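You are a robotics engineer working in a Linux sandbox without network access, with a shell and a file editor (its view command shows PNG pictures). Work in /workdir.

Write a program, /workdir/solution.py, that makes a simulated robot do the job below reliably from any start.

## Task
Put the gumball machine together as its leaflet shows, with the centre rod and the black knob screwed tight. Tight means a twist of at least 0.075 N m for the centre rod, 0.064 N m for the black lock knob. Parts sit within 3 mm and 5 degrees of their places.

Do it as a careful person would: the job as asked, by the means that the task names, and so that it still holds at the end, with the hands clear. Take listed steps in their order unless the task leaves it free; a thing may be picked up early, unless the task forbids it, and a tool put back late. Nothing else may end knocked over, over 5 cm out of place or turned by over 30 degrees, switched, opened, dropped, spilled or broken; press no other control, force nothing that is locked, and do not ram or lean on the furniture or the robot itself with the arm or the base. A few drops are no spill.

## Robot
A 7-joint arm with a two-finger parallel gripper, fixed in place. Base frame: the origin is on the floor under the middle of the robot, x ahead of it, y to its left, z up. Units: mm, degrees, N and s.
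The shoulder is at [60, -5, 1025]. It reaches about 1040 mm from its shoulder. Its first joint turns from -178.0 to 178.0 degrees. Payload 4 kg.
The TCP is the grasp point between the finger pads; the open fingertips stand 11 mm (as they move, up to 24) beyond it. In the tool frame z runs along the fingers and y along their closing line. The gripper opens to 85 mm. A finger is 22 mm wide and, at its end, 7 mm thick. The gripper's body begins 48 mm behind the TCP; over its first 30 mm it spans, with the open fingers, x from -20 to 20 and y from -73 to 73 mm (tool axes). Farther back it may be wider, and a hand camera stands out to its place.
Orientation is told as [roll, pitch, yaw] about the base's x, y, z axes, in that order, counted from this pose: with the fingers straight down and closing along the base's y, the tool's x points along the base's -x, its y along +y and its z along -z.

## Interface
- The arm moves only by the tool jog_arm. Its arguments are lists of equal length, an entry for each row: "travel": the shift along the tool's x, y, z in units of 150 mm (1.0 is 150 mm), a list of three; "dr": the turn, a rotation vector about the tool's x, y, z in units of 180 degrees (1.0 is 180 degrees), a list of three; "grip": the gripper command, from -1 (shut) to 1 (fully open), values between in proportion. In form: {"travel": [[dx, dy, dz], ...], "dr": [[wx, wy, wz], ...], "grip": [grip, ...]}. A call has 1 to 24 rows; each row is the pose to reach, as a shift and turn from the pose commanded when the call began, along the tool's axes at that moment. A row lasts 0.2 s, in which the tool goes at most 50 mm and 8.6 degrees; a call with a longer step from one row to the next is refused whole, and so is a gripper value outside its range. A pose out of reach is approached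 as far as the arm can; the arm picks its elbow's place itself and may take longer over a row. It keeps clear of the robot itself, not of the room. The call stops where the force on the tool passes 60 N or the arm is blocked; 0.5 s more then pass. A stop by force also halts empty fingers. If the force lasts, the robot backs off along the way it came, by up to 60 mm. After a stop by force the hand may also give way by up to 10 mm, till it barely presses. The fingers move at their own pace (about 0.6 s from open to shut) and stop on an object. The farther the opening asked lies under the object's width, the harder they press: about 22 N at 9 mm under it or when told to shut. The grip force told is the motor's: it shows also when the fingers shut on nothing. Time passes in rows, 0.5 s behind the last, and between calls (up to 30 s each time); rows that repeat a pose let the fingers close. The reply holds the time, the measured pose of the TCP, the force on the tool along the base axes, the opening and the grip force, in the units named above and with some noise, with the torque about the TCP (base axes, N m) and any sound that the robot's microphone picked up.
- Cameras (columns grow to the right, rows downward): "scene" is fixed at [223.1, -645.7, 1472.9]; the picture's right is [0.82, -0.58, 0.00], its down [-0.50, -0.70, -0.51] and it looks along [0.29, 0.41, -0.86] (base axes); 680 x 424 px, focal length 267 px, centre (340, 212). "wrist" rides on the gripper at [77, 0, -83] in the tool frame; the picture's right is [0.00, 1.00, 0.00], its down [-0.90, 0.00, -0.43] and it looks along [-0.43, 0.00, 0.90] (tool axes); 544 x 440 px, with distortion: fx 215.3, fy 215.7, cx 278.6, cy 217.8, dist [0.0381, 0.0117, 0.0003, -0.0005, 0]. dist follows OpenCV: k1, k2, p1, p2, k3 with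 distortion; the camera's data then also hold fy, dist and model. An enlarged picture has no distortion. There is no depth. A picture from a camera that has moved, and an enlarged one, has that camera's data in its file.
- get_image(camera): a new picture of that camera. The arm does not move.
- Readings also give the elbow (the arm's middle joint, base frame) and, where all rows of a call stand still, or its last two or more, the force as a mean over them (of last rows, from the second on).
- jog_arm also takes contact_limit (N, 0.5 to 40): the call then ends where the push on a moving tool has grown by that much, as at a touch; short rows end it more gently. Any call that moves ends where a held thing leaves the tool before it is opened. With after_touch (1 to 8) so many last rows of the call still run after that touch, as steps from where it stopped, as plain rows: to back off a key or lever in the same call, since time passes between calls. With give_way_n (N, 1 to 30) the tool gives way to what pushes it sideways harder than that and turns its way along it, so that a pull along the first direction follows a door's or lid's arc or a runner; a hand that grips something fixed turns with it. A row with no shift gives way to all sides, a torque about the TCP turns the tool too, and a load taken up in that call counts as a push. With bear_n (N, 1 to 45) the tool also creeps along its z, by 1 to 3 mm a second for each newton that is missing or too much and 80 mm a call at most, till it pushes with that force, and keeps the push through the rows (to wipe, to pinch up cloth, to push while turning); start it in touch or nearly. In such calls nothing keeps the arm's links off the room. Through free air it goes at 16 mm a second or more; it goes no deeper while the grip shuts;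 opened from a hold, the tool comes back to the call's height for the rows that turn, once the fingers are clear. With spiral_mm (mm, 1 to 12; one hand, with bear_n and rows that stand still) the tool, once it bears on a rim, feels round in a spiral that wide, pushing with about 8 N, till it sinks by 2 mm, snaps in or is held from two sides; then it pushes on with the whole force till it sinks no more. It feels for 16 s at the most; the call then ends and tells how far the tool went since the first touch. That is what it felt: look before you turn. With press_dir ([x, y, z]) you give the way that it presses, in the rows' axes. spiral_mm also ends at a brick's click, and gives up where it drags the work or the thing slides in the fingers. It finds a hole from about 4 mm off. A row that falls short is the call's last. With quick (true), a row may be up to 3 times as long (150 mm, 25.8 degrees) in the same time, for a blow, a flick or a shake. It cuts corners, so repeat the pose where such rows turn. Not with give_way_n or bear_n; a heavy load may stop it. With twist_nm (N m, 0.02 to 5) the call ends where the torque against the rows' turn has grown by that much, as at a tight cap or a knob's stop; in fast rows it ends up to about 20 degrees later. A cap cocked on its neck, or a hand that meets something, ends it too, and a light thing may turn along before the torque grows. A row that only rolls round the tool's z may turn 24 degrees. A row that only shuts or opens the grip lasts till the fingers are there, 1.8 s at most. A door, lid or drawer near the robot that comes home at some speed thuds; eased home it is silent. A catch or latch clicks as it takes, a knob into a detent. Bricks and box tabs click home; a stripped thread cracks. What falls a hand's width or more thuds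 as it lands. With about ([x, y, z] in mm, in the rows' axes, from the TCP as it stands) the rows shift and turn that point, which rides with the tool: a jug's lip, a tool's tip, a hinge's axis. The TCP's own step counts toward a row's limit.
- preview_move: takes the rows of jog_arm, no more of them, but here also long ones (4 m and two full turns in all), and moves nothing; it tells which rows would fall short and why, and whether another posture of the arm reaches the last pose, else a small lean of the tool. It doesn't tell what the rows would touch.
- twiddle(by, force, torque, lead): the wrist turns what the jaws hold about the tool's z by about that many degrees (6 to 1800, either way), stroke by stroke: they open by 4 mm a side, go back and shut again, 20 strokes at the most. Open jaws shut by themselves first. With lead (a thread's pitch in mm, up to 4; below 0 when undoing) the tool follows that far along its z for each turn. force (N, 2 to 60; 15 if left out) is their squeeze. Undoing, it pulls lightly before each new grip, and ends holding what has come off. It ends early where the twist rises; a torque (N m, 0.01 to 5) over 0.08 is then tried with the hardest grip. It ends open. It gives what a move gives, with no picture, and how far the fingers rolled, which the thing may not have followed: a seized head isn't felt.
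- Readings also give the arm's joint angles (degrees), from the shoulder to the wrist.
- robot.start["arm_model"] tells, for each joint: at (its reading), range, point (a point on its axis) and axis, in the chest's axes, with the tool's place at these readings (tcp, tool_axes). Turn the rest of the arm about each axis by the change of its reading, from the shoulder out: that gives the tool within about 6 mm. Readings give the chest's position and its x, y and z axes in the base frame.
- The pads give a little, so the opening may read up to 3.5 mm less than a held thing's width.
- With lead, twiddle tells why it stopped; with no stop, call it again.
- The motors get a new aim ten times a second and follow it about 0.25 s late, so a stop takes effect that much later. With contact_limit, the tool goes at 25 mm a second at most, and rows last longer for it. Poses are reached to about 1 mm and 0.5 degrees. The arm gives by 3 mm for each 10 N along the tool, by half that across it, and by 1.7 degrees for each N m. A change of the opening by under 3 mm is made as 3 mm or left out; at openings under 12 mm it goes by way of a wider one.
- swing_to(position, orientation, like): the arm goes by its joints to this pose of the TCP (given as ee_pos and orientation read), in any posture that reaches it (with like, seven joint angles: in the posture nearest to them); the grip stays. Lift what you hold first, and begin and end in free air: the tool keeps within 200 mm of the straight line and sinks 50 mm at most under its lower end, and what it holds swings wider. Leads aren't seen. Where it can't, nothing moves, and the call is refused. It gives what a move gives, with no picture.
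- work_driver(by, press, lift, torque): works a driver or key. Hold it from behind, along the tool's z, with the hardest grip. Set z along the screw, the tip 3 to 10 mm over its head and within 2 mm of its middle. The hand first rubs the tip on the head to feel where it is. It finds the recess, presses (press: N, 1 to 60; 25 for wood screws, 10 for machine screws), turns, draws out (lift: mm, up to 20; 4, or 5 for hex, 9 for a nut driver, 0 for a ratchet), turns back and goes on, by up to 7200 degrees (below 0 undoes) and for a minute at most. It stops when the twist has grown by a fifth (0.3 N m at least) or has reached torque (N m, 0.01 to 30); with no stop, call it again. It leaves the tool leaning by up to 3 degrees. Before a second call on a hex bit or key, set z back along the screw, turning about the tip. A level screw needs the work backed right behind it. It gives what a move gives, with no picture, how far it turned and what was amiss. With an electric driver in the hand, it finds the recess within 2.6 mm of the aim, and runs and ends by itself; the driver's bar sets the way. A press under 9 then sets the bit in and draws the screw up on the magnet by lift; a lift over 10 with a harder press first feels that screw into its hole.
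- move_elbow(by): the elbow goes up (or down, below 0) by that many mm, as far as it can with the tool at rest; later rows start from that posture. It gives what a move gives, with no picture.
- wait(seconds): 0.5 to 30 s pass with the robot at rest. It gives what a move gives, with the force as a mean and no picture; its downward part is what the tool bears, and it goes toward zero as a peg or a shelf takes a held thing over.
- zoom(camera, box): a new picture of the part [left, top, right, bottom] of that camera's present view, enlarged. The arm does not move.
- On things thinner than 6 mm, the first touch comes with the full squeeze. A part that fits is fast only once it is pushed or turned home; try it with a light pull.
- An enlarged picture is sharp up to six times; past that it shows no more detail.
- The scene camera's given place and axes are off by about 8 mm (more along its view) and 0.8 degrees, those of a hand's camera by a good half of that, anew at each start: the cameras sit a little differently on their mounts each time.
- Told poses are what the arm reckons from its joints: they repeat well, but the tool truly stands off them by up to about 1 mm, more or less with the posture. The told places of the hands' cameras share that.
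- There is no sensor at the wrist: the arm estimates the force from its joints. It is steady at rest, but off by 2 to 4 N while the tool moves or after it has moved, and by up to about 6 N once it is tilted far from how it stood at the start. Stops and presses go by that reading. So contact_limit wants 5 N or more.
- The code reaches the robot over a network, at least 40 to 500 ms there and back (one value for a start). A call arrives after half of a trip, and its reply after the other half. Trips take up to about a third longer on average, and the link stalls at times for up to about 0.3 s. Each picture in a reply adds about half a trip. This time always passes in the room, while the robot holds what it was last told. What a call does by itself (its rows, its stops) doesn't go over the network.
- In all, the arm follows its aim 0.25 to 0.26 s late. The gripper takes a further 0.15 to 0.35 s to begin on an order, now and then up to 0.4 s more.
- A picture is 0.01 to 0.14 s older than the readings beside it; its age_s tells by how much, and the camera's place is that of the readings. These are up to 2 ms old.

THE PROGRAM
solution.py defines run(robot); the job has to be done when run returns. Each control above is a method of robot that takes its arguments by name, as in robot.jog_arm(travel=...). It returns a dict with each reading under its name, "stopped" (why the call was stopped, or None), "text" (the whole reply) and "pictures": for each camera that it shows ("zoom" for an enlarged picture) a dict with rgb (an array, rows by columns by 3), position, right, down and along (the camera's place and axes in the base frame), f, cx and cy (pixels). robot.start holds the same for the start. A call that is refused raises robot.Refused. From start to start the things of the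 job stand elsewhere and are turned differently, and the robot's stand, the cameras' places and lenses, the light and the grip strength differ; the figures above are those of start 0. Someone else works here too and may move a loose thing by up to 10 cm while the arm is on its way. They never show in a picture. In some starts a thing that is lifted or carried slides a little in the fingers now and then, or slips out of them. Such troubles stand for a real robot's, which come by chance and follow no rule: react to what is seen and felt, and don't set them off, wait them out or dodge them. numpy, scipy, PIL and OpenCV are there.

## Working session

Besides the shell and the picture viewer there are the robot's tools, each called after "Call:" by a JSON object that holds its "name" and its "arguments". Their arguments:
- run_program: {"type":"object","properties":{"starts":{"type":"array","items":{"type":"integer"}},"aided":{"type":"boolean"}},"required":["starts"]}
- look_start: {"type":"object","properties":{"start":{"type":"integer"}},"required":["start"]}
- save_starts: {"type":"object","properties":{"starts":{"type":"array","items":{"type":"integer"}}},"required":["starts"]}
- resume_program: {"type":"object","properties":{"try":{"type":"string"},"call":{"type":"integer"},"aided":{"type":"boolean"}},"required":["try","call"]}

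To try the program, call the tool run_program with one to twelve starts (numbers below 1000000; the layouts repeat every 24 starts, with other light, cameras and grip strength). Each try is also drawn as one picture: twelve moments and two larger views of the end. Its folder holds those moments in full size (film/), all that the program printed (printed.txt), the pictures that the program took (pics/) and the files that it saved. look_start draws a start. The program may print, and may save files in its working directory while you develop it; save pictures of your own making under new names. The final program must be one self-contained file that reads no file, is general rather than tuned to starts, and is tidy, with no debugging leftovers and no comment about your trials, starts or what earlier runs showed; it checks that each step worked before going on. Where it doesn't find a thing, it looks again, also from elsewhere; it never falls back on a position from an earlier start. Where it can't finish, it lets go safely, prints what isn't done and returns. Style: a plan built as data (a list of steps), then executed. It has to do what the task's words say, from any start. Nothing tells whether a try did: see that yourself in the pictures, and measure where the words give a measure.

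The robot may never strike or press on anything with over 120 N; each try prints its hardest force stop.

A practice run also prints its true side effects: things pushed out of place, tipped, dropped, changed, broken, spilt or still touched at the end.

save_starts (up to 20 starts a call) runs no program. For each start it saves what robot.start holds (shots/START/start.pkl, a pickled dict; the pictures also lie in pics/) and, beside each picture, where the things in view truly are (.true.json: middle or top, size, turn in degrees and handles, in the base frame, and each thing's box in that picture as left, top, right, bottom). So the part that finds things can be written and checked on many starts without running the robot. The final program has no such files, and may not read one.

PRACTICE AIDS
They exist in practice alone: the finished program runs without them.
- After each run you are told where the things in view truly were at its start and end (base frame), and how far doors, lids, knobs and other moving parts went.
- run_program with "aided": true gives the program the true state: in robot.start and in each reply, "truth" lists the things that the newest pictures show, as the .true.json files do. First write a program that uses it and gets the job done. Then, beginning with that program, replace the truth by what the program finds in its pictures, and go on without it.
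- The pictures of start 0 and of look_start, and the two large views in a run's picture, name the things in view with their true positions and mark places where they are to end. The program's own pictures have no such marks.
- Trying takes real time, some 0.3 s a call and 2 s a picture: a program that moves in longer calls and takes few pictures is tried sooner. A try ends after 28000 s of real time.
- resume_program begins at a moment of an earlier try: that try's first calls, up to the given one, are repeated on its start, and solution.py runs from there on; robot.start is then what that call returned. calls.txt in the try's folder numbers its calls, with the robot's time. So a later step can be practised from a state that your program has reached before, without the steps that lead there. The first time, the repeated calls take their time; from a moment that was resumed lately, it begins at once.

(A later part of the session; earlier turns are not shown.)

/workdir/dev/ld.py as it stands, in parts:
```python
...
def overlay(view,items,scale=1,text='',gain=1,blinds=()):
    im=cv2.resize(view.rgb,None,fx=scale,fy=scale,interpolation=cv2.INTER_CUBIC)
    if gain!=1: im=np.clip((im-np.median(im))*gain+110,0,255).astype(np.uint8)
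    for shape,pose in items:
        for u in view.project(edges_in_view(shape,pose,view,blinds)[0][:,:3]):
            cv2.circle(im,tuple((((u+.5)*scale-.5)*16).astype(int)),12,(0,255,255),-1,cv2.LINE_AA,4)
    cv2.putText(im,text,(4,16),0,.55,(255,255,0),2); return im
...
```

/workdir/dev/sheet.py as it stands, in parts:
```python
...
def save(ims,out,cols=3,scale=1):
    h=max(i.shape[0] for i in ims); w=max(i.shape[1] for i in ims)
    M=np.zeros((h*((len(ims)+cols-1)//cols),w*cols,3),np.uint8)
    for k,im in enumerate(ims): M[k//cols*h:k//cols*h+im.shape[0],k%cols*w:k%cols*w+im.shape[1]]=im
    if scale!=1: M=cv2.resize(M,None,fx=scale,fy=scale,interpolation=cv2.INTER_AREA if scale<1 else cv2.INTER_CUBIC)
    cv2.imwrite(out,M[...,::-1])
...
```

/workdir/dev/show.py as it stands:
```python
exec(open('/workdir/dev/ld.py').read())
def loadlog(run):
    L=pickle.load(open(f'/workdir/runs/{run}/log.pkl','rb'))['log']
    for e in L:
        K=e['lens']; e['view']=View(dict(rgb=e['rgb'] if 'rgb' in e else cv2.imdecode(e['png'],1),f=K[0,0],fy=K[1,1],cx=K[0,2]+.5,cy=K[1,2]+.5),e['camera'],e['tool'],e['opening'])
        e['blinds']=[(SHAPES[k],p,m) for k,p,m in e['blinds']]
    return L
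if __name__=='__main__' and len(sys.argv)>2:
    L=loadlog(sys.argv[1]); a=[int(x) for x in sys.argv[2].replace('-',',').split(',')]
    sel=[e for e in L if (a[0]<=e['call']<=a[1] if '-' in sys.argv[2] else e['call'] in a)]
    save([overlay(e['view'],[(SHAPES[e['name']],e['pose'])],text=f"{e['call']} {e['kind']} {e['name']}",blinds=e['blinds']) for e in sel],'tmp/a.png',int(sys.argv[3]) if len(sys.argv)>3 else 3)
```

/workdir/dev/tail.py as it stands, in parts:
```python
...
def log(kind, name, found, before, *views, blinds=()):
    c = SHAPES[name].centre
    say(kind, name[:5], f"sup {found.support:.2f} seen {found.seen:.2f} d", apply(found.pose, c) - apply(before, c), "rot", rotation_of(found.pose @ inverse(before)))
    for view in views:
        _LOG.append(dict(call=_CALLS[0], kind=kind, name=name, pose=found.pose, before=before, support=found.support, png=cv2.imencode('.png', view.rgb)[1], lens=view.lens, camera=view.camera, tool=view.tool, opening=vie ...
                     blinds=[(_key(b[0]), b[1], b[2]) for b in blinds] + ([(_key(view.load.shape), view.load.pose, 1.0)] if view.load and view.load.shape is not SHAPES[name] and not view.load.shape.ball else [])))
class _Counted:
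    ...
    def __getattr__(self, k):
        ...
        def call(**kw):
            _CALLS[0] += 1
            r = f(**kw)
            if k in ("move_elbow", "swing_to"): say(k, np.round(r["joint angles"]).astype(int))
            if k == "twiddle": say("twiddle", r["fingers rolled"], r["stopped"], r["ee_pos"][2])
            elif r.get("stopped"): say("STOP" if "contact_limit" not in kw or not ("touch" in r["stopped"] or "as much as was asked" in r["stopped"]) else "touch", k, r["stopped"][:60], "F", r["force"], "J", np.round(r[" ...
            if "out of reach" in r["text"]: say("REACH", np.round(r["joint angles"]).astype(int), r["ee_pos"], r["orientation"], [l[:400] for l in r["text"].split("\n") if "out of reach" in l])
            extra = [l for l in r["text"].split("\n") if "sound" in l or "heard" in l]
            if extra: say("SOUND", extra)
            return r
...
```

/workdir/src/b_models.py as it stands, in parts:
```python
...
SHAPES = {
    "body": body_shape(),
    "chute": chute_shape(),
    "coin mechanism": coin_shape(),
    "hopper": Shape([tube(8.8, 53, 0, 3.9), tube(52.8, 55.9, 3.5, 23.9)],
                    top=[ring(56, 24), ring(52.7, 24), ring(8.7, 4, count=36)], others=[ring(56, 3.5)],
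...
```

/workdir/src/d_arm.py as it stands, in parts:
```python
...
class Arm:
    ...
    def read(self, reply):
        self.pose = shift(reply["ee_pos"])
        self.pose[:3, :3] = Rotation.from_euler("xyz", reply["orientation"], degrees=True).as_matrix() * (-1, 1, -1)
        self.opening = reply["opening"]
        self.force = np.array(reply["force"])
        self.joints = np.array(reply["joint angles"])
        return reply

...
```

Call:
{"name": "run_program", "arguments": {"starts": [1,8,3,4,5]}}

```text
start 1: the program ran to its end; ended at 1012 s after 401 calls; force stops 0; side effects: none; picture: runs/025_start1/film.png
truly, at the start (base frame, mm): red machine body middle [298.0, -568.0, 804.0], turned -142.0 degrees; gumball chute middle [86.0, -553.0, 761.0], turned 32.0 degrees; coin mechanism middle [156.0, -622.0, 767.0], turned -134.0 degrees; red hopper middle [366.0, -286.0, 756.0], turned 54.0 degrees; white dosing wheel middle [155.0, -801.0, 755.0], turned 42.0 degrees; silver brush plate middle [38.0, -669.0, 751.0], turned -134.0 degrees; clear globe middle [469.0, -431.0, 796.0], turned -140.0 degrees; red globe lid middle [230.0, -692.0, 757.0], turned -134.0 degrees; centre rod middle [379.0, -453.0, 812.0], turned -139.0 degrees; black lock knob middle [417.0, -515.0, 753.0], turned -80.0 degrees
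truly, at the end (base frame, mm): red machine body middle [298.0, -568.0, 804.0], turned -141.0 degrees; gumball chute middle [260.0, -521.0, 769.0], turned -141.0 degrees; coin mechanism middle [260.0, -522.0, 810.0], turned -141.0 degrees; red hopper middle [300.0, -571.0, 847.0], turned 19.0 degrees; silver brush plate middle [300.0, -570.0, 856.0], turned -142.0 degrees; clear globe middle [300.0, -569.0, 903.0], turned -161.0 degrees; red globe lid middle [300.0, -570.0, 962.0], turned -126.0 degrees; black lock knob middle [300.0, -570.0, 986.0], turned 153.0 degrees; grey parts tray middle [413.0, -377.0, 749.0], turned -139.0 degrees; grey parts tray middle [129.0, -690.0, 748.0], turned -134.0 degrees; gumball machine leaflet middle [434.0, -841.0, 873.0], turned -139.0 degrees
truly, parts that move: drawer lock key turns from 0 (shut) to 90 (open) degrees: 0 at the start, 0 to 0 on the way, 0 at the end
[9] REACH [-55  47  22  54 -16  82 -90] [332.9, -551.1, 952.8] [0.0, -0.1, 18.0] ['out of reach, approached as far as the arm can: row 1']
[12] REACH [-26  38  25  90  26  49 -94] [350.1, -479.8, 920.8] [-0.3, 35.0, 57.7] ['out of reach, approached as far as the arm can: row 1']
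[17] REACH [-101   38  -12   89  -35   53  101] [200.9, -544.3, 920.8] [0.2, 35.0, 168.0] ['out of reach, approached as far as the arm can: row 1']
[24] REACH [-53  17  21  85  -8  68   7] [248.9, -452.4, 1063.7] [-0.3, 11.6, 112.9] ['out of reach, approached as far as the arm can: row 1']
[27] REACH [-79  34  17  72 -11  67   8] [76.9, -584.7, 984.0] [-0.1, 8.3, 91.8] ['out of reach, approached as far as the arm can: row 1']
[52] SETBACK the fingers did not get hold of the chute
[53] REACH [ -75   61   22   52  -11   86 -147] [93.0, -566.1, 823.0] [0.8, 18.8, -58.1] ['out of reach, approached as far as the arm can: row 1']
[61] REACH [-108   31  -14  110   12   25    0] [7.7, -486.6, 847.0] [-0.2, 15.2, 92.5] ['out of reach, approached as far as the arm can: row 1']
[63] aside chute [ 335.5 -412.3  744.4] False
[83] REACH [-63  40 -12  93  11  48  42] [336.3, -409.8, 828.9] [0.0, -0.5, 174.8] ['out of reach, approached as far as the arm can: row 1']
[99] REACH [-33  36  13 118  44  15 -94] [338.5, -381.2, 802.5] [-1.0, 23.6, 84.5] ['out of reach, approached as far as the arm can: row 1']
[114] REACH [-87  38 -19 103   7  23  16] [251.2, -511.1, 834.0] [-1.8, 19.4, 128.0] ['out of reach, approached as far as the arm can: row 1']
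[117] REACH [-94  36 -15  98  -1  35  38] [157.8, -524.6, 855.3] [-0.1, 14.7, 133.9] ['out of reach, approached as far as the arm can: row 1']
[155] REACH [-85  31 -24 116  -3  28  64] [291.4, -358.0, 841.3] [0.3, 15.4, 177.0] ['out of reach, approached as far as the arm can: row 1']
[159] REACH [  0  30  27 117   0  29 -60] [430.3, -206.7, 842.5] [0.0, 14.7, 97.1] ['out of reach, approached as far as the arm can: row 1']
[331] REACH [-56  63  24  24 -10  85 -50] [362.6, -673.4, 934.8] [-0.1, 15.2, 63.6] ['out of reach, approached as far as the arm can: row 1']
[379] REACH [-62  58 -16  61  15  63 107] [417.8, -515.3, 799.6] [0.0, 0.0, -119.7] ['out of reach, approached as far as the arm can: row 1']
FINISHED
real 1831 cpu 49 MB 201

start 8: the program ran to its end; ended at 429 s after 300 calls; force stops 0; side effects: none; picture: runs/025_start8/film.png
truly, at the start (base frame, mm): red machine body middle [432.0, -576.0, 804.0], turned -118.0 degrees; gumball chute middle [284.0, -459.0, 757.0], turned -64.0 degrees; coin mechanism middle [266.0, -615.0, 767.0], turned -135.0 degrees; red hopper middle [517.0, -283.0, 756.0], turned -137.0 degrees; white dosing wheel middle [282.0, -792.0, 755.0], turned 115.0 degrees; silver brush plate middle [146.0, -660.0, 751.0], turned -135.0 degrees; clear globe middle [651.0, -393.0, 796.0], turned -95.0 degrees; red globe lid middle [338.0, -687.0, 757.0], turned -135.0 degrees; centre rod middle [518.0, -452.0, 812.0], turned -137.0 degrees; black lock knob middle [452.0, -383.0, 753.0], turned -137.0 degrees
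truly, at the end (base frame, mm): red machine body middle [396.0, -524.0, 804.0], turned -154.0 degrees; gumball chute middle [369.0, -471.0, 769.0], turned -153.0 degrees; coin mechanism middle [369.0, -471.0, 810.0], turned -154.0 degrees; red hopper middle [398.0, -527.0, 847.0], turned -154.0 degrees; white dosing wheel middle [398.0, -527.0, 850.0], turned 87.0 degrees; silver brush plate middle [399.0, -527.0, 856.0], turned -153.0 degrees; clear globe middle [651.0, -393.0, 796.0], turned -95.0 degrees; red globe lid middle [338.0, -687.0, 757.0], turned -135.0 degrees; centre rod middle [397.0, -527.0, 930.0], turned -142.0 degrees; black lock knob middle [452.0, -383.0, 753.0], turned -137.0 degrees; grey parts tray middle [548.0, -375.0, 749.0], turned -137.0 degrees; grey parts tray middle [237.0, -682.0, 748.0], turned -135.0 degrees; gumball machine leaflet middle [566.0, -790.0, 873.0], turned -129.0 degrees
h, approached as far as the arm can: row 1']
[16] REACH [-88  47 -17  71 -26  58  88] [339.7, -576.0, 928.1] [-0.4, 34.9, 177.8] ['out of reach, approached as far as the arm can: row 1']
[25] REACH [-68  37  20  67 -13  70   9] [178.7, -585.5, 989.8] [0.2, 8.0, 101.6] ['out of reach, approached as far as the arm can: row 1']
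[35] shove 1.9 [-40.  50.   0.] -148.2 0.0
[50] REACH [-54  48   8  56  -6  76 -28] [393.1, -523.8, 919.5] [0.0, 0.2, 91.6] ['out of reach, approached as far as the arm can: row 1']
[53] REACH [-24  38  19  78  18  60 -87] [438.0, -440.8, 949.6] [-0.2, 27.9, 62.4] ['out of reach, approached as far as the arm can: row 1']
[58] REACH [-92  40 -22  77 -16  60  86] [298.7, -525.8, 949.4] [-0.1, 27.9, -177.6] ['out of reach, approached as far as the arm can: row 1']
[74] REACH [-88  49 -15  88 -16  51 116] [268.8, -466.9, 796.7] [0.5, 24.3, -153.2] ['out of reach, approached as far as the arm can: row 1']
[89] REACH [-49  35  10 106 -11  20   5] [356.9, -457.7, 833.4] [0.5, 19.7, 119.4] ['out of reach, approached as far as the arm can: row 1']
[178] REACH [-26  34  30  93  -2  39 -40] [395.1, -462.5, 916.3] [0.3, 22.5, 89.1] ['out of reach, approached as far as the arm can: row 1']
[192] REACH [-39  38  19  84   4  42 -41] [394.6, -521.1, 907.0] [0.4, 22.2, 89.1] ['out of reach, approached as far as the arm can: row 1']
[250] SETBACK the centre rod is not in the fingers as it was
[255] SETBACK the centre rod is not in the fingers as it was
[260] SETBACK the centre rod is not in the fingers as it was
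[265] SETBACK the centre rod is not in the fingers as it was
[283] STOP jog_arm stopped in row 2: the arm was blocked; the commanded pose is F [-1.6, -2.1, -5.8] J [-57  57   3  32  -2  98  -4]
[283] SETBACK the arm stopped on its way (stopped in row 2: the arm was blocked; the commanded pose is now the measured one)
[287] STOP jog_arm stopped in row 5: the arm was blocked; the commanded pose is F [0.6, -4.2, -8.0] J [-58  61   3  24  -3 105  -4]
[300] REACH [-53  64   4   6   6 119  21] [400.4, -525.7, 1016.6] [5.7, -11.0, 143.1] ['out of reach, approached as far as the arm can: row 8 (row 8: joint 6 at its end (1 is at the shoulder); short by 7.0 mm and 0.0 degrees)']
[300] SETBACK the arm stopped on its way (out of reach)
^^^^^^^^^^^^^^^^^^^^^^^^^^^^^^^^^^^^^^^
  File "solution.py", line 875, in move
    raise Setback(f"the arm stopped on its way ({stop})")
<run_path>.Setback: the arm stopped on its way (out of reach)

real 681 cpu 50 MB 207

start 3: the program ran to its end; ended at 1002 s after 425 calls; force stops 0; side effects: none; picture: runs/025_start3/film.png
truly, at the start (base frame, mm): red machine body middle [458.0, -502.0, 804.0], turned -136.0 degrees; gumball chute middle [223.0, -508.0, 761.0], turned 32.0 degrees; coin mechanism middle [337.0, -617.0, 766.0], turned 48.0 degrees; red hopper middle [542.0, -252.0, 756.0], turned -135.0 degrees; white dosing wheel middle [263.0, -719.0, 755.0], turned -137.0 degrees; silver brush plate middle [177.0, -622.0, 751.0], turned -137.0 degrees; clear globe middle [666.0, -349.0, 796.0], turned 94.0 degrees; red globe lid middle [409.0, -680.0, 758.0], turned 84.0 degrees; centre rod middle [548.0, -421.0, 812.0], turned -135.0 degrees; black lock knob middle [523.0, -384.0, 753.0], turned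 82.0 degrees; grey parts tray middle [576.0, -343.0, 749.0], turned -135.0 degrees; grey parts tray middle [266.0, -647.0, 748.0], turned -137.0 degrees
truly, at the end (base frame, mm): red machine body middle [458.0, -502.0, 804.0], turned -136.0 degrees; gumball chute middle [416.0, -459.0, 769.0], turned -136.0 degrees; coin mechanism middle [416.0, -460.0, 810.0], turned -136.0 degrees; red hopper middle [459.0, -505.0, 847.0], turned -166.0 degrees; silver brush plate middle [459.0, -505.0, 856.0], turned -137.0 degrees; clear globe middle [460.0, -505.0, 903.0], turned 78.0 degrees; red globe lid middle [460.0, -504.0, 962.0], turned 97.0 degrees; black lock knob middle [460.0, -504.0, 986.0], turned 82.0 degrees; grey parts tray middle [267.0, -647.0, 748.0], turned -137.0 degrees; grey parts tray middle [576.0, -343.0, 749.0], turned -135.0 degrees; gumball machine leaflet middle [603.0, -787.0, 873.0], turned -143.0 degrees
[11] REACH [-12  41  24  84  24  51 -90] [488.7, -402.4, 923.6] [0.0, 34.9, 73.9] ['out of reach, approached as far as the arm can: row 1']
[16] REACH [-82  40  -9  83 -35  55  99] [363.3, -505.6, 923.5] [0.1, 34.8, -175.9] ['out of reach, approached as far as the arm can: row 1']
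[23] REACH [-35  20  23  80  -9  69   7] [385.3, -402.2, 1065.3] [0.1, 12.0, 128.4] ['out of reach, approached as far as the arm can: row 1']
[26] REACH [-62  32  21  76 -13  66   9] [212.9, -543.0, 984.4] [-0.3, 7.8, 105.2] ['out of reach, approached as far as the arm can: row 1']
[44] aside chute [ 462.7 -328.9  744.1] False
[56] REACH [-62  43  20  89 -19  51 -60] [215.8, -497.8, 822.0] [-0.7, -1.0, 32.0] ['out of reach, approached as far as the arm can: row 1']
[67] REACH [-49  43 -17  87  16  53  78] [462.0, -327.0, 830.1] [-0.9, -0.7, -128.6] ['out of reach, approached as far as the arm can: row 1']
[103] REACH [-20  42  19  72  17  62 -86] [501.7, -413.5, 942.8] [-0.1, 27.9, 68.4] ['out of reach, approached as far as the arm can: row 1']
[108] REACH [-81  41 -14  74 -21  62  89] [360.1, -514.0, 942.3] [0.1, 27.9, -171.5] ['out of reach, approached as far as the arm can: row 1']
[120] aside coin mechanism [ 462.7 -328.8  744.1] False
[132] REACH [-55  63  12  42   6  78 -72] [332.5, -611.4, 835.9] [7.9, 14.9, 49.7] ['out of reach, approached as far as the arm can: row 1']
[143] REACH [-54  43  -8  87 -12  54 106] [461.7, -329.5, 840.7] [0.1, 15.4, -128.8] ['out of reach, approached as far as the arm can: row 1']
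[146] REACH [-35  26  20 118 -29  25  38] [357.0, -332.7, 856.8] [0.0, 15.0, 140.7] ['out of reach, approached as far as the arm can: row 1']
[150] REACH [-16  25  14 118  -8  23  -4] [452.2, -216.8, 856.3] [0.0, 15.0, 140.6] ['out of reach, approached as far as the arm can: row 1']
[314] REACH [ -49   52   11   28  -10  100 -120] [459.9, -504.6, 1036.0] [-0.5, -0.9, 4.9] ['out of reach, approached as far as the arm can: row 1']
FINISHED
real 1818 cpu 54 MB 211

start 4: the program ran to its end; ended at 909 s after 405 calls; force stops 0; side effects: none; picture: runs/025_start4/film.png
truly, at the start (base frame, mm): red machine body middle [452.0, -517.0, 804.0], turned -143.0 degrees; gumball chute middle [250.0, -519.0, 761.0], turned -134.0 degrees; coin mechanism middle [355.0, -415.0, 762.0], turned 109.0 degrees; red hopper middle [550.0, -242.0, 756.0], turned 38.0 degrees; white dosing wheel middle [282.0, -718.0, 755.0], turned -134.0 degrees; silver brush plate middle [192.0, -624.0, 751.0], turned -134.0 degrees; clear globe middle [687.0, -361.0, 796.0], turned -40.0 degrees; red globe lid middle [384.0, -649.0, 757.0], turned -134.0 degrees; centre rod middle [548.0, -421.0, 812.0], turned -135.0 degrees; black lock knob middle [416.0, -313.0, 753.0], turned 118.0 degrees
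truly, at the end (base frame, mm): red machine body middle [452.0, -517.0, 804.0], turned -143.0 degrees; gumball chute middle [417.0, -469.0, 769.0], turned -143.0 degrees; coin mechanism middle [416.0, -469.0, 810.0], turned -143.0 degrees; red hopper middle [454.0, -519.0, 847.0], turned 15.0 degrees; white dosing wheel middle [454.0, -519.0, 850.0], turned -143.0 degrees; silver brush plate middle [454.0, -519.0, 856.0], turned -144.0 degrees; clear globe middle [761.0, -301.0, 795.0], turned -36.0 degrees; red globe lid middle [384.0, -649.0, 757.0], turned -134.0 degrees; centre rod middle [454.0, -519.0, 923.0], turned -158.0 degrees; black lock knob middle [416.0, -313.0, 753.0], turned 118.0 degrees; grey parts tray middle [576.0, -343.0, 749.0], turned -135.0 degrees
truly, parts that move: drawer lock key turns from 0 (shut) to 90 (open) degrees: 0 at the start, 0 to 0 on the way, 0 at the end
 REACH [-63  33  21  75 -14  66  11] [211.9, -550.3, 981.1] [-0.2, 7.9, 106.2] ['out of reach, approached as far as the arm can: row 1']
[313] SETBACK the globe was not found
[318] REACH [-24 -10  40 128   2  53  37] [176.5, -228.0, 974.3] [-0.1, 7.8, 154.2] ['out of reach, approached as far as the arm can: row 1']
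[321] REACH [-64  33  18  75 -11  66   9] [211.4, -550.3, 982.2] [0.1, 8.1, 106.4] ['out of reach, approached as far as the arm can: row 1']
[341] SETBACK the globe was not found
[346] REACH [-37  -8  28 128  -2  53  42] [181.7, -229.7, 975.0] [0.0, 8.0, 155.3] ['out of reach, approached as far as the arm can: row 1']
[349] REACH [-69  33  11  75  -7  65   6] [211.3, -549.7, 980.1] [-0.1, 7.9, 106.4] ['out of reach, approached as far as the arm can: row 1']
[369] SETBACK the globe was not found
[374] REACH [-39  -7  27 128  -3  53  42] [181.9, -229.2, 974.3] [-0.2, 7.9, 154.8] ['out of reach, approached as far as the arm can: row 1']
[377] REACH [-57  35  31  75 -20  68  16] [213.2, -550.6, 981.4] [-0.1, 7.9, 106.6] ['out of reach, approached as far as the arm can: row 1']
[380] REACH [-63  56  27  30 -23  88   8] [314.7, -658.2, 980.7] [0.1, 8.3, 111.9] ['out of reach, approached as far as the arm can: row 1']
[383] REACH [-37  17  26 100 -10  57  11] [306.7, -370.6, 981.8] [-0.1, 7.8, 124.9] ['out of reach, approached as far as the arm can: row 1']
[386] REACH [-47  55  22  31 -19  87   6] [490.9, -555.3, 981.7] [-0.2, 8.1, 128.4] ['out of reach, approached as far as the arm can: row 1']
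[389] REACH [-27  45  20  54 -16  76   9] [589.3, -376.5, 979.5] [0.1, 8.2, 145.5] ['out of reach, approached as far as the arm can: row 1']
[392] REACH [-19  25  21  89 -10  61  10] [482.9, -274.6, 981.8] [0.3, 7.6, 148.0] ['out of reach, approached as far as the arm can: row 1']
[395] REACH [-43   4  26 121 -17  45  53] [243.1, -308.3, 966.9] [-0.1, 15.1, 152.2] ['out of reach, approached as far as the arm can: row 1']
[398] REACH [-46  26  24  92 -25  54  52] [345.9, -442.8, 967.4] [-0.1, 15.1, 152.3] ['out of reach, approached as far as the arm can: row 1']
[401] REACH [-56  48  11  49 -18  72  38] [448.0, -578.9, 967.4] [-0.1, 15.1, 152.3] ['out of reach, approached as far as the arm can: row 1']
[405] SETBACK the globe was not found
ne 1700, in fetch
    self.find(step.part)
    ~~~~~~~~~^^^^^^^^^^^
  File "solution.py", line 1471, in find
    raise Setback(f"the {name} was not found")
<run_path>.Setback: the globe was not found

real 1495 cpu 72 MB 218

start 5: the program ran to its end; ended at 908 s after 378 calls; force stops 0; side effects: none; picture: runs/025_start5/film.png
truly, at the start (base frame, mm): red machine body middle [372.0, -449.0, 804.0], turned -124.0 degrees; gumball chute middle [170.0, -449.0, 761.0], turned -135.0 degrees; coin mechanism middle [243.0, -387.0, 762.0], turned -17.0 degrees; red hopper middle [460.0, -163.0, 756.0], turned -138.0 degrees; white dosing wheel middle [205.0, -673.0, 755.0], turned -45.0 degrees; silver brush plate middle [144.0, -569.0, 751.0], turned -131.0 degrees; clear globe middle [561.0, -275.0, 796.0], turned -138.0 degrees; red globe lid middle [303.0, -581.0, 757.0], turned -135.0 degrees; centre rod middle [457.0, -332.0, 812.0], turned -138.0 degrees; black lock knob middle [413.0, -306.0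, 753.0], turned -34.0 degrees; grey parts tray middle [202.0, -576.0, 748.0], turned -135.0 degrees
truly, at the end (base frame, mm): red machine body middle [372.0, -449.0, 804.0], turned -124.0 degrees; gumball chute middle [322.0, -416.0, 769.0], turned -124.0 degrees; coin mechanism middle [322.0, -416.0, 810.0], turned -124.0 degrees; red hopper middle [374.0, -451.0, 847.0], turned -172.0 degrees; white dosing wheel middle [374.0, -451.0, 850.0], turned -3.0 degrees; silver brush plate middle [374.0, -451.0, 856.0], turned -124.0 degrees; clear globe middle [374.0, -451.0, 903.0], turned -157.0 degrees; red globe lid middle [374.0, -451.0, 962.0], turned -123.0 degrees; black lock knob middle [375.0, -451.0, 986.0], turned -129.0 degrees; grey parts tray middle [490.0, -255.0, 749.0], turned -138.0 degrees; gumball machine leaflet middle [584.0, -672.0, 873.0], turned -145.0 degrees; grey parts tray middle [202.0, -576.0, 748.0], turned -135.0 degrees
[9] REACH [-46  37   9  72  -6  72 -94] [406.8, -428.8, 953.1] [-0.1, -0.1, 30.2] ['out of reach, approached as far as the arm can: row 1']
[14] REACH [-73  11 -21 125  18  15 -17] [317.3, -367.2, 946.7] [0.2, 29.9, 125.2] ['out of reach, approached as far as the arm can: row 1']
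[17] REACH [-90  32  -7 101 -41  52 112] [274.9, -448.4, 919.4] [-0.3, 35.2, 179.8] ['out of reach, approached as far as the arm can: row 1']
[24] REACH [-38   7  20  97  -3  64   3] [304.5, -347.4, 1064.7] [-0.1, 11.9, 124.7] ['out of reach, approached as far as the arm can: row 1']
[27] REACH [-58  22  30  95 -14  59  12] [141.7, -469.8, 983.8] [0.2, 8.2, 99.9] ['out of reach, approached as far as the arm can: row 1']
[30] REACH [-65  38  16  66 -11  70   7] [240.8, -578.0, 983.3] [-0.2, 8.0, 107.0] ['out of reach, approached as far as the arm can: row 1']
[72] REACH [-29  29  18 114   8  31 -66] [332.3, -343.3, 849.4] [0.0, 14.8, 75.5] ['out of reach, approached as far as the arm can: row 1']
[76] REACH [-96  29 -12 114 -14  31  73] [152.7, -423.8, 849.1] [0.2, 15.2, 155.1] ['out of reach, approached as far as the arm can: row 1']
[87] REACH [-80  50  -6  83 -10  69 153] [236.7, -403.0, 802.4] [0.8, 26.6, -107.0] ['out of reach, approached as far as the arm can: row 1']
[108] REACH [-16  31  19  93  22  55 -95] [416.2, -362.7, 942.5] [-0.2, 28.1, 65.0] ['out of reach, approached as far as the arm can: row 1']
[113] REACH [-81  30   1  93 -34  60 105] [276.1, -456.3, 941.8] [-0.1, 27.9, -175.2] ['out of reach, approached as far as the arm can: row 1']
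[123] REACH [ 14  30  20 113   7  30 -66] [497.9, -71.1, 843.1] [-0.2, 15.2, 117.6] ['out of reach, approached as far as the arm can: row 1']
[246] SETBACK the centre rod is not in the fingers as it was
[266] REACH [ -40   36   33   61  -20   88 -100] [374.9, -450.2, 1037.2] [0.8, -0.9, 11.3] ['out of reach, approached as far as the arm can: row 1']
[308] REACH [-46  47   9  57   6  68 -57] [430.1, -547.9, 935.0] [-0.1, 14.9, 72.5] ['out of reach, approached as far as the arm can: row 1']
[356] REACH [-53  41 -18 101  19  41  69] [411.9, -304.4, 800.4] [0.1, -0.6, -134.8] ['out of reach, approached as far as the arm can: row 1']
[374] REACH [ -53   34    6   60   -4   87 -124] [373.8, -450.8, 1043.7] [0.5, -0.4, -1.2] ['out of reach, approached as far as the arm can: row 1']
FINISHED
real 1719 cpu 53 MB 202
```

```bash
cd /workdir && sed -i 's/if "out of reach" in r\["text"\]: say/if k == "jog_arm" and "out of reach" in r["text"]: say/' dev/tail.py && sed -i 's/"state\\|/"REACH.*row 1.\\]\\|move_elbow\\|touch jog\\|state\\|/' dev/L && for s in 1 3 5; do dev/L 025_start$s | tail -13 | grep -v "sight\|grasp"; done; dev/L 025_start8 228 290; dev/L 025_start5 232 268; dev/L 025_start4 270 315
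```

```text
[376] closed 0.0 off [0.  0.4 0.1] False
[378] held knob sup 0.51 seen 0.72 d [0.2 0.4 0.4] rot [ 0.1 -0.2 -0. ]
[382] mark centr sup 0.57 seen 0.55 d [-0.1 -0.2 -0. ] rot [ 0.  0. -0.]
[384] held knob sup 0.41 seen 0.73 d [ 0.3 -0.5  0.8] rot [-0.1  0.   0. ]
[390] down to 8.5 force [ 1.9  1.5 -0.8]
[391] held knob sup 0.47 seen 0.74 d [ 0.1 -0.1  0. ] rot [-0.3 -0.8  1.4]
[392] twiddle 890.0 None 1007.3
[393] twiddle 900.0 None 1004.4
[394] twiddle 373.0 the twist at the wrist rose to the torque asked for 1003.4
[394] screwed True 2.7 [-63.   46.8  12.9  43.5  -9.7  90.8  -9.3]
[401] rests [-0.1 -0.1 -0.5] 0.0 0.0
---
[400] closed 0.4 off [-0.2  0.6 -0.1] False
[402] held knob sup 0.65 seen 0.98 d [-0.2  0.7 -0. ] rot [ 0.6  0.4 -0. ]
[404] mark centr sup 0.58 seen 0.59 d [-0.   0.6 -0. ] rot [ 0.  0. -0.]
[406] held knob sup 0.51 seen 0.92 d [ 0.3 -0.1  0.5] rot [-0.2  0.6  0. ]
[414] down to 8.1 force [ 0.3  1.1 -0.7]
[415] held knob sup 0.53 seen 0.93 d [ 0.2 -0.2  0.5] rot [ 0.1  0.7 -0. ]
[416] twiddle 880.0 None 1005.2
[417] twiddle 730.0 None 1003.4
[418] twiddle 553.0 the twist at the wrist rose to the torque asked for 1003.0
[418] screwed True 2.7 [-49.4  52.4   8.4  31.9  -6.4  96.6  -6.2]
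[425] rests [-0.1  0.2 -0. ] 0.2 0.0
---
[353] closed -0.1 off [-0.3  0.5 -0.2] False
[355] held knob sup 0.64 seen 0.80 d [-1.4  0.  -1. ] rot [ 0.4 -0.6  2.7]
[358] mark centr sup 0.55 seen 0.51 d [-0.  -0.4 -0. ] rot [ 0.  0. -0.]
[360] held knob sup 0.53 seen 0.67 d [ 0.2 -0.6  1.1] rot [-0.1 -0.1 -0. ]
[366] down to 8.5 force [-0.2 -1.2  0.8]
[367] held knob sup 0.49 seen 0.65 d [ 0.3 -0.5  0.5] rot [-0.4 -0.3 -0. ]
[368] twiddle 900.0 None 1006.7
[369] twiddle 910.0 None 1004.1
[370] twiddle 322.0 the twist at the wrist rose to the torque asked for 1002.7
[370] screwed True 1.9 [ -35.5   38.2   40.2   66.6  -24.3   83.4 -109. ]
[378] rests [0.4 0.6 0.6] 0.2 0.0
---
[230] sight brush sup 0.70 seen 1.00 d [ 0.2  0.3 -0.2] rot [-0.1  0.1  0.2]
[230] rests [ 0.3 -0.1  0.1] 0.1 -0.1
[230] == centre rod
[234] sight centr sup 0.54 seen 1.00 d [-0.4  0.  -0.5] rot [-0.   0.1  0. ]
[234] grasp 0.0 roll -0.4 tilt 0.0
[237] sight centr sup 0.67 seen 1.00 d [ 0.2 -0.1  0. ] rot [-0.1 -0.2  0. ]
[244] closed 0.0 off [0.5 0.  0.3] False
[246] held centr sup 0.58 seen 0.81 d [-0.9  0.9 -1.8] rot [-0.4 -0.2  0. ]
[248] mark body sup 0.80 seen 1.00 d [ 0.1 -0.2  0. ] rot [ 0.  0. -0.]
[250] held centr sup 0.32 seen 0.82 d [ 0.  -0.1  0.3] rot [0.3 0.1 0. ]
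[250] held centr sup 0.32 seen 0.82 d [ 0.  -0.1  0.3] rot [0.3 0.1 0. ]
[250] SETBACK the centre rod is not in the fingers as it was
[253] mark body sup 0.80 seen 1.00 d [-0.1 -0.3  0. ] rot [ 0.  0. -0.]
[255] held centr sup 0.32 seen 0.82 d [ 0.1 -0.2  0.4] rot [ 0.3  0.1 -0. ]
[255] held centr sup 0.32 seen 0.82 d [ 0.1 -0.2  0.4] rot [ 0.3  0.1 -0. ]
[255] SETBACK the centre rod is not in the fingers as it was
[258] mark body sup 0.79 seen 1.00 d [ 0.1 -0.2  0. ] rot [ 0.  0. -0.]
[260] held centr sup 0.32 seen 0.82 d [ 0.1 -0.1  0.4] rot [0.3 0.1 0. ]
[260] held centr sup 0.32 seen 0.82 d [ 0.1 -0.1  0.4] rot [0.3 0.1 0. ]
[260] SETBACK the centre rod is not in the fingers as it was
[263] mark body sup 0.80 seen 1.00 d [-0.  -0.3  0. ] rot [ 0.  0. -0.]
[265] held centr sup 0.31 seen 0.82 d [ 0.  -0.1  0.3] rot [0.2 0.1 0. ]
[265] held centr sup 0.31 seen 0.82 d [ 0.  -0.1  0.3] rot [0.2 0.1 0. ]
[265] SETBACK the centre rod is not in the fingers as it was
[268] mark body sup 0.80 seen 1.00 d [-0.1 -0.4  0. ] rot [ 0.  0. -0.]
[270] held centr sup 0.32 seen 0.82 d [ 0.1 -0.1  0.4] rot [0.3 0.1 0. ]
[270] held centr sup 0.42 seen 0.80 d [-1.1  2.2 -2.6] rot [-3.5 -1.7  1.8]
[276] down to 3.1 force [-1.1  4.  -0.4]
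[277] held centr sup 0.50 seen 0.81 d [ 0.  -0.2 -0.6] rot [-1.1 -0.3  0. ]
[279] held centr sup 0.50 seen 0.80 d [ 0.2 -0.3  0.5] rot [-0.2 -0.8  0. ]
[283] STOP jog_arm stopped in row 2: the arm was blocked; the commanded pose is F [-1.6, -2.1, -5.8] J [-57  57   3  32  -2  98  -
[283] SETBACK the arm stopped on its way (stopped in row 2: the arm was blocked; the commanded pose is now the measured one)
[287] STOP jog_arm stopped in row 5: the arm was blocked; the commanded pose is F [0.6, -4.2, -8.0] J [-58  61   3  24  -3 105  -4
[289] mark body sup 0.78 seen 1.00 d [ 2.8 -1.6  0. ] rot [-0.  0. -0.]
---
[233] closed 0.0 off [-0.2 -0.4 -0.3] False
[235] held centr sup 0.58 seen 0.80 d [-1.1  0.9 -2.4] rot [-0.3 -0.5 -0. ]
[237] mark body sup 0.73 seen 1.00 d [ 0.4 -0.4  0. ] rot [ 0.  0. -0.]
[239] held centr sup 0.43 seen 0.80 d [-0.1  0.1 -0. ] rot [ 0.1 -0.   0. ]
[245] down to 5.6 force [ 1.4  0.8 -0.6]
[246] held centr sup 0.31 seen 0.81 d [-0.   0.  -0.1] rot [-0.3 -0.3 -0. ]
[246] held centr sup 0.31 seen 0.81 d [-0.   0.  -0.1] rot [-0.3 -0.3 -0. ]
[246] SETBACK the centre rod is not in the fingers as it was
[250] mark body sup 0.72 seen 1.00 d [ 0.2 -0.6  0. ] rot [ 0.  0. -0.]
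[252] held centr sup 0.44 seen 0.80 d [ 0.2 -0.3  0.5] rot [-0.2 -0.2  0. ]
[258] down to 6.4 force [ 1.4  3.2 -0.8]
[259] held centr sup 0.47 seen 0.81 d [ 0.1 -0.   0. ] rot [-0.7  0.1  0. ]
[260] twiddle 910.0 None 947.7
[261] twiddle 900.0 None 945.9
[262] twiddle 322.0 the twist at the wrist rose to the torque asked for 945.3
[262] screwed True 0.9 [-35.8  40.5  38.2  73.2 -25.7  75.  -94.7]
---
[285] sight globe sup 0.07 seen 1.00 d [-2.9  5.  -2.1] rot [0.2 0.1 0. ]
[285] SETBACK the globe was not found
[313] sight globe sup 0.07 seen 1.00 d [ 6.8 -4.6 -0.8] rot [ 0.4 -0.1  0. ]
[313] SETBACK the globe was not found
---
```

```bash
cd /workdir && rm -f tmp/a.png; cat > tmp/d4.py <<'EOF'
import sys; sys.argv=sys.argv[:1]
exec(open('/workdir/dev/show.py').read())
ims=[]
for run,calls in (('025_start8',(246,250,270,277)),('025_start5',(235,246))):
    L=loadlog(run)
    for c in calls:
        e=[e for e in L if e['call']==c][-1]
        raw=cv2.resize(e['view'].rgb,None,fx=1.5,fy=1.5)[:,330:486]
        ims.append(np.hstack([raw,overlay(e['view'],[(SHAPES[e['name']],e['pose'])],1.5)[:,330:486]]))
save(ims,'tmp/a.png',6)
EOF
python3 tmp/d4.py; dev/L 025_start4 255 290; python3 - <<'EOF'
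import pickle
print(list(pickle.load(open('/workdir/runs/025_start4/log.pkl','rb'))['states']))
EOF
```

```text
[255] closed -0.4 off [-0.1 -0.8  0.3] False
[257] held globe sup 0.45 seen 0.93 d [ 0.8 -0.7  1. ] rot [ 0.  -0.2  0. ]
[258] STOP jog_arm stopped in row 21: the held thing left the tool; the command F [0.9, -1.4, -0.6] J [-50  43   6  31  -5  94   1
[258] SETBACK the arm stopped on its way (stopped in row 21: the held thing left the tool; the commanded pose is now the measured 
[285] sight globe sup 0.07 seen 1.00 d [-2.9  5.  -2.1] rot [0.2 0.1 0. ]
[285] SETBACK the globe was not found
---
[35, 50, 68, 83, 103, 118, 137, 152, 171, 186, 205, 221, 242, 257, 258, 259, 285, 313, 341, 369, 405]
```

View /workdir/tmp/a.png

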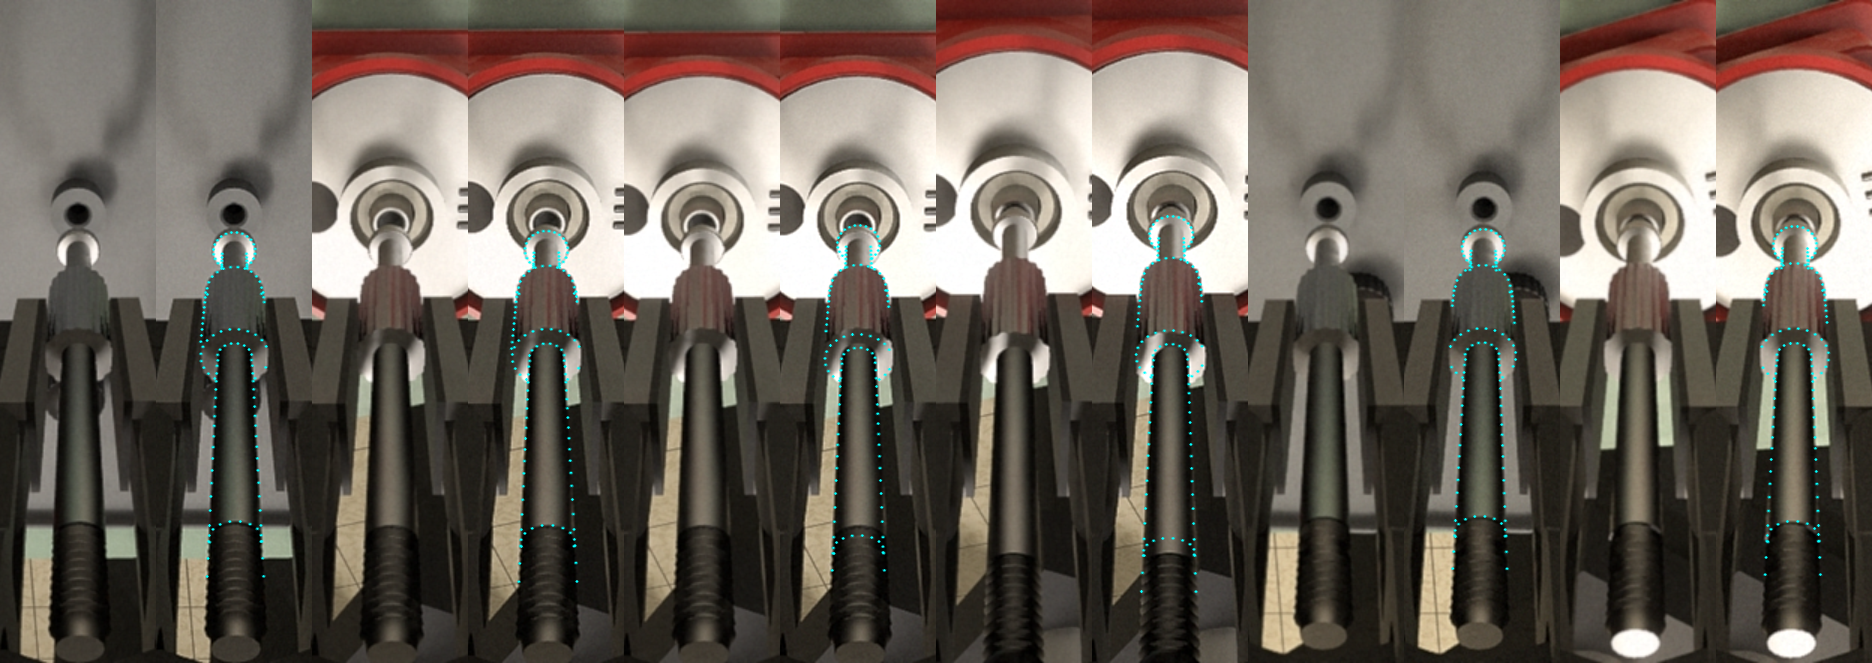

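```bash
cd /workdir && for s in 1 3 4 5 8; do echo s$s; dev/L 025_start$s | grep "rests\|machine\|shoved\|slid\|STRAI\|seek" | cut -c1-60 | paste -sd' ' | sed 's/rests//g; s/  */ /g'; dev/L 025_start$s | awk '/sight|held|mark/{s=$0; sub(/.*sup /,"",s); split(s,a," "); t=$0; sub(/.* d \[/,"",t); gsub(/\]|\[|rot/," ",t); split(t,d," "); if (a[1]<0.3 && $3!="globe" || sqrt(d[1]^2+d[2]^2+d[3]^2)>2.8 || sqrt(d[4]^2+d[5]^2)>3.5) print}'; done
```

```text
s1
[119] [ 0.5 -0.4 -0. ] 2.6 -0.3 [152] [ 0.7 0. -0.6] 1.7 -0.1 [188] [-0.2 0.9 -0.2] 0.0 0.1 [222] [ 0.7 -0.1 -0.4] 0.1 0.5 [256] [-0.3 0.5 -0. ] 0.0 -0.7 [293] [0. 0.1 0.1] 0.2 0.0 [328] [-1. -0.7 0.7] 0.2 0.1 [363] [-0. 0.5 0.1] 0.1 -0.2 [401] [-0.1 -0.1 -0.5] 0.0 0.0
[87] sight chute sup 0.62 seen 1.00 d [ 0.4  1.6 -0.1] rot [-5.  -0.1 -0.2]
s3
[100] [ 0.9 0.2 -0.6] 6.1 -1.3 [107] machine body sup 0.69 seen 0.97 d [-0.3 -0.2 0. ] rot [112] [ 0.3 -0.2 -0.5] 3.0 -0.2 [178] [ 0.7 -0.3 -0. ] 2.0 0.1 [212] [0.1 0.3 0.1] 0.4 0.2 [246] [-0. -0.6 0.1] 0.2 0.3 [280] [0. 0.8 0.7] 0.2 -0.4 [318] [ 0.4 0.3 -0. ] 0.1 -0.0 [353] [0.1 0.9 0.6] 0.2 0.2 [387] [-0.5 0.5 -0.4] 0.3 -0.1 [425] [-0.1 0.2 -0. ] 0.2 0.0
[40] sight chute sup 0.70 seen 1.00 d [-0.1 -1.4  3.2] rot [-1.5 -0.8 -0.8]
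[55] held chute sup 0.55 seen 0.59 d [ 1.7  0.  -2.4] rot [-0.4  0.  -0.6]
[71] sight chute sup 0.72 seen 1.00 d [-0.2  1.3  0.5] rot [-2.6 -4.3  0.6]
[100] sight chute sup 0.74 seen 0.69 d [-0.3 -0.2 -0.7] rot [-4.  -4.1 -1.3]
[148] sight coin  sup 0.71 seen 1.00 d [-2.6  2.1 -2.4] rot [-3.6 -4.9  0.1]
s4
[68] [ 0.8 0.3 -0.8] 2.2 -0.4 [103] [ 1.3 0. -0.4] 1.6 0.1 [137] [-0.4 0.3 -0.3] 0.2 -0.0 [171] [ 0.8 0.1 -0.6] 0.3 0.2 [205] [ 0.5 -0.5 -0.6] 0.2 -0.2 [242] [-0.5 0. -0.3] 0.3 -0.0
[156] held dosin sup 0.74 seen 0.77 d [-0.3  1.  -6.2] rot [ 0.5  0.1 -0.1]
[258] STOP jog_arm stopped in row 21: the held thing left the tool; the command F [0.9, -1.4, -0.6] J [-50  43   6  31  -5  94   1
[258] SETBACK the arm stopped on its way (stopped in row 21: the held thing left the tool; the commanded pose is now the measured 
[285] sight globe sup 0.07 seen 1.00 d [-2.9  5.  -2.1] rot [0.2 0.1 0. ]
[313] sight globe sup 0.07 seen 1.00 d [ 6.8 -4.6 -0.8] rot [ 0.4 -0.1  0. ]
[341] sight globe sup 0.07 seen 1.00 d [-4.   6.3 -4.9] rot [ 0.4 -0.2  0. ]
[369] sight globe sup 0.07 seen 1.00 d [ 5.8 -1.8 -4.2] rot [-0.1  0.  -0. ]
[405] sight globe sup 0.06 seen 1.00 d [-0.4 -2.  -4.7] rot [ 0.  -0.2 -0. ]
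s5
[69] [-0.3 -0.1 0.6] 1.9 -0.3 [105] [ 0.2 0.4 -0.9] 4.9 -0.1 [112] machine body sup 0.61 seen 0.97 d [-0.1 0.3 0. ] rot [117] [ 0.8 0.4 -0.6] 3.8 1.1 [152] [1.1 0.6 0.1] 0.1 0.0 [186] [0.7 0.4 0.5] 0.2 0.3 [219] [0.4 0.4 0.2] 0.3 -0.2 [270] [0.4 0.3 0.1] 0.3 -0.0 [305] [ 1.5 -0.8 0. ] 0.2 -0.0 [340] [0.6 0.2 0.1] 0.3 -0.0 [378] [0.4 0.6 0.6] 0.2 0.0
[105] sight coin  sup 0.49 seen 0.80 d [-0.3 -0.3 -1.5] rot [-2.5 -4.1 -0.2]
s8
[45] slid [ 1.5 -2.6 1.1] [ 4.6 -5.2 -4.5] [46] shoved [-1.8 4.1 3.6] [ -0.3 0.4 -14.9] [57] machine body sup 0.65 seen 1.00 d [ 1.4 -1.7 0. ] rot [93] [-0.2 0.1 -0.2] 1.9 -0.5 [126] [ 0.4 -0. 0. ] 1.2 -0.5 [160] [-0.3 0.2 0. ] 0.1 -0.0 [196] [0.6 0.7 0.8] 0.0 0.0 [230] [ 0.3 -0.1 0.1] 0.1 -0.1
[62] sight chute sup 0.70 seen 1.00 d [ 2.5  1.2 -1.4] rot [ 4.2 -7.4 -0.1]
[270] held centr sup 0.42 seen 0.80 d [-1.1  2.2 -2.6] rot [-3.5 -1.7  1.8]
[289] mark body sup 0.78 seen 1.00 d [ 2.8 -1.6  0. ] rot [-0.  0. -0.]
[291] held centr sup 0.53 seen 0.80 d [ 3.7 -0.2  0.4] rot [-0.4 -7.6 -1. ]
```

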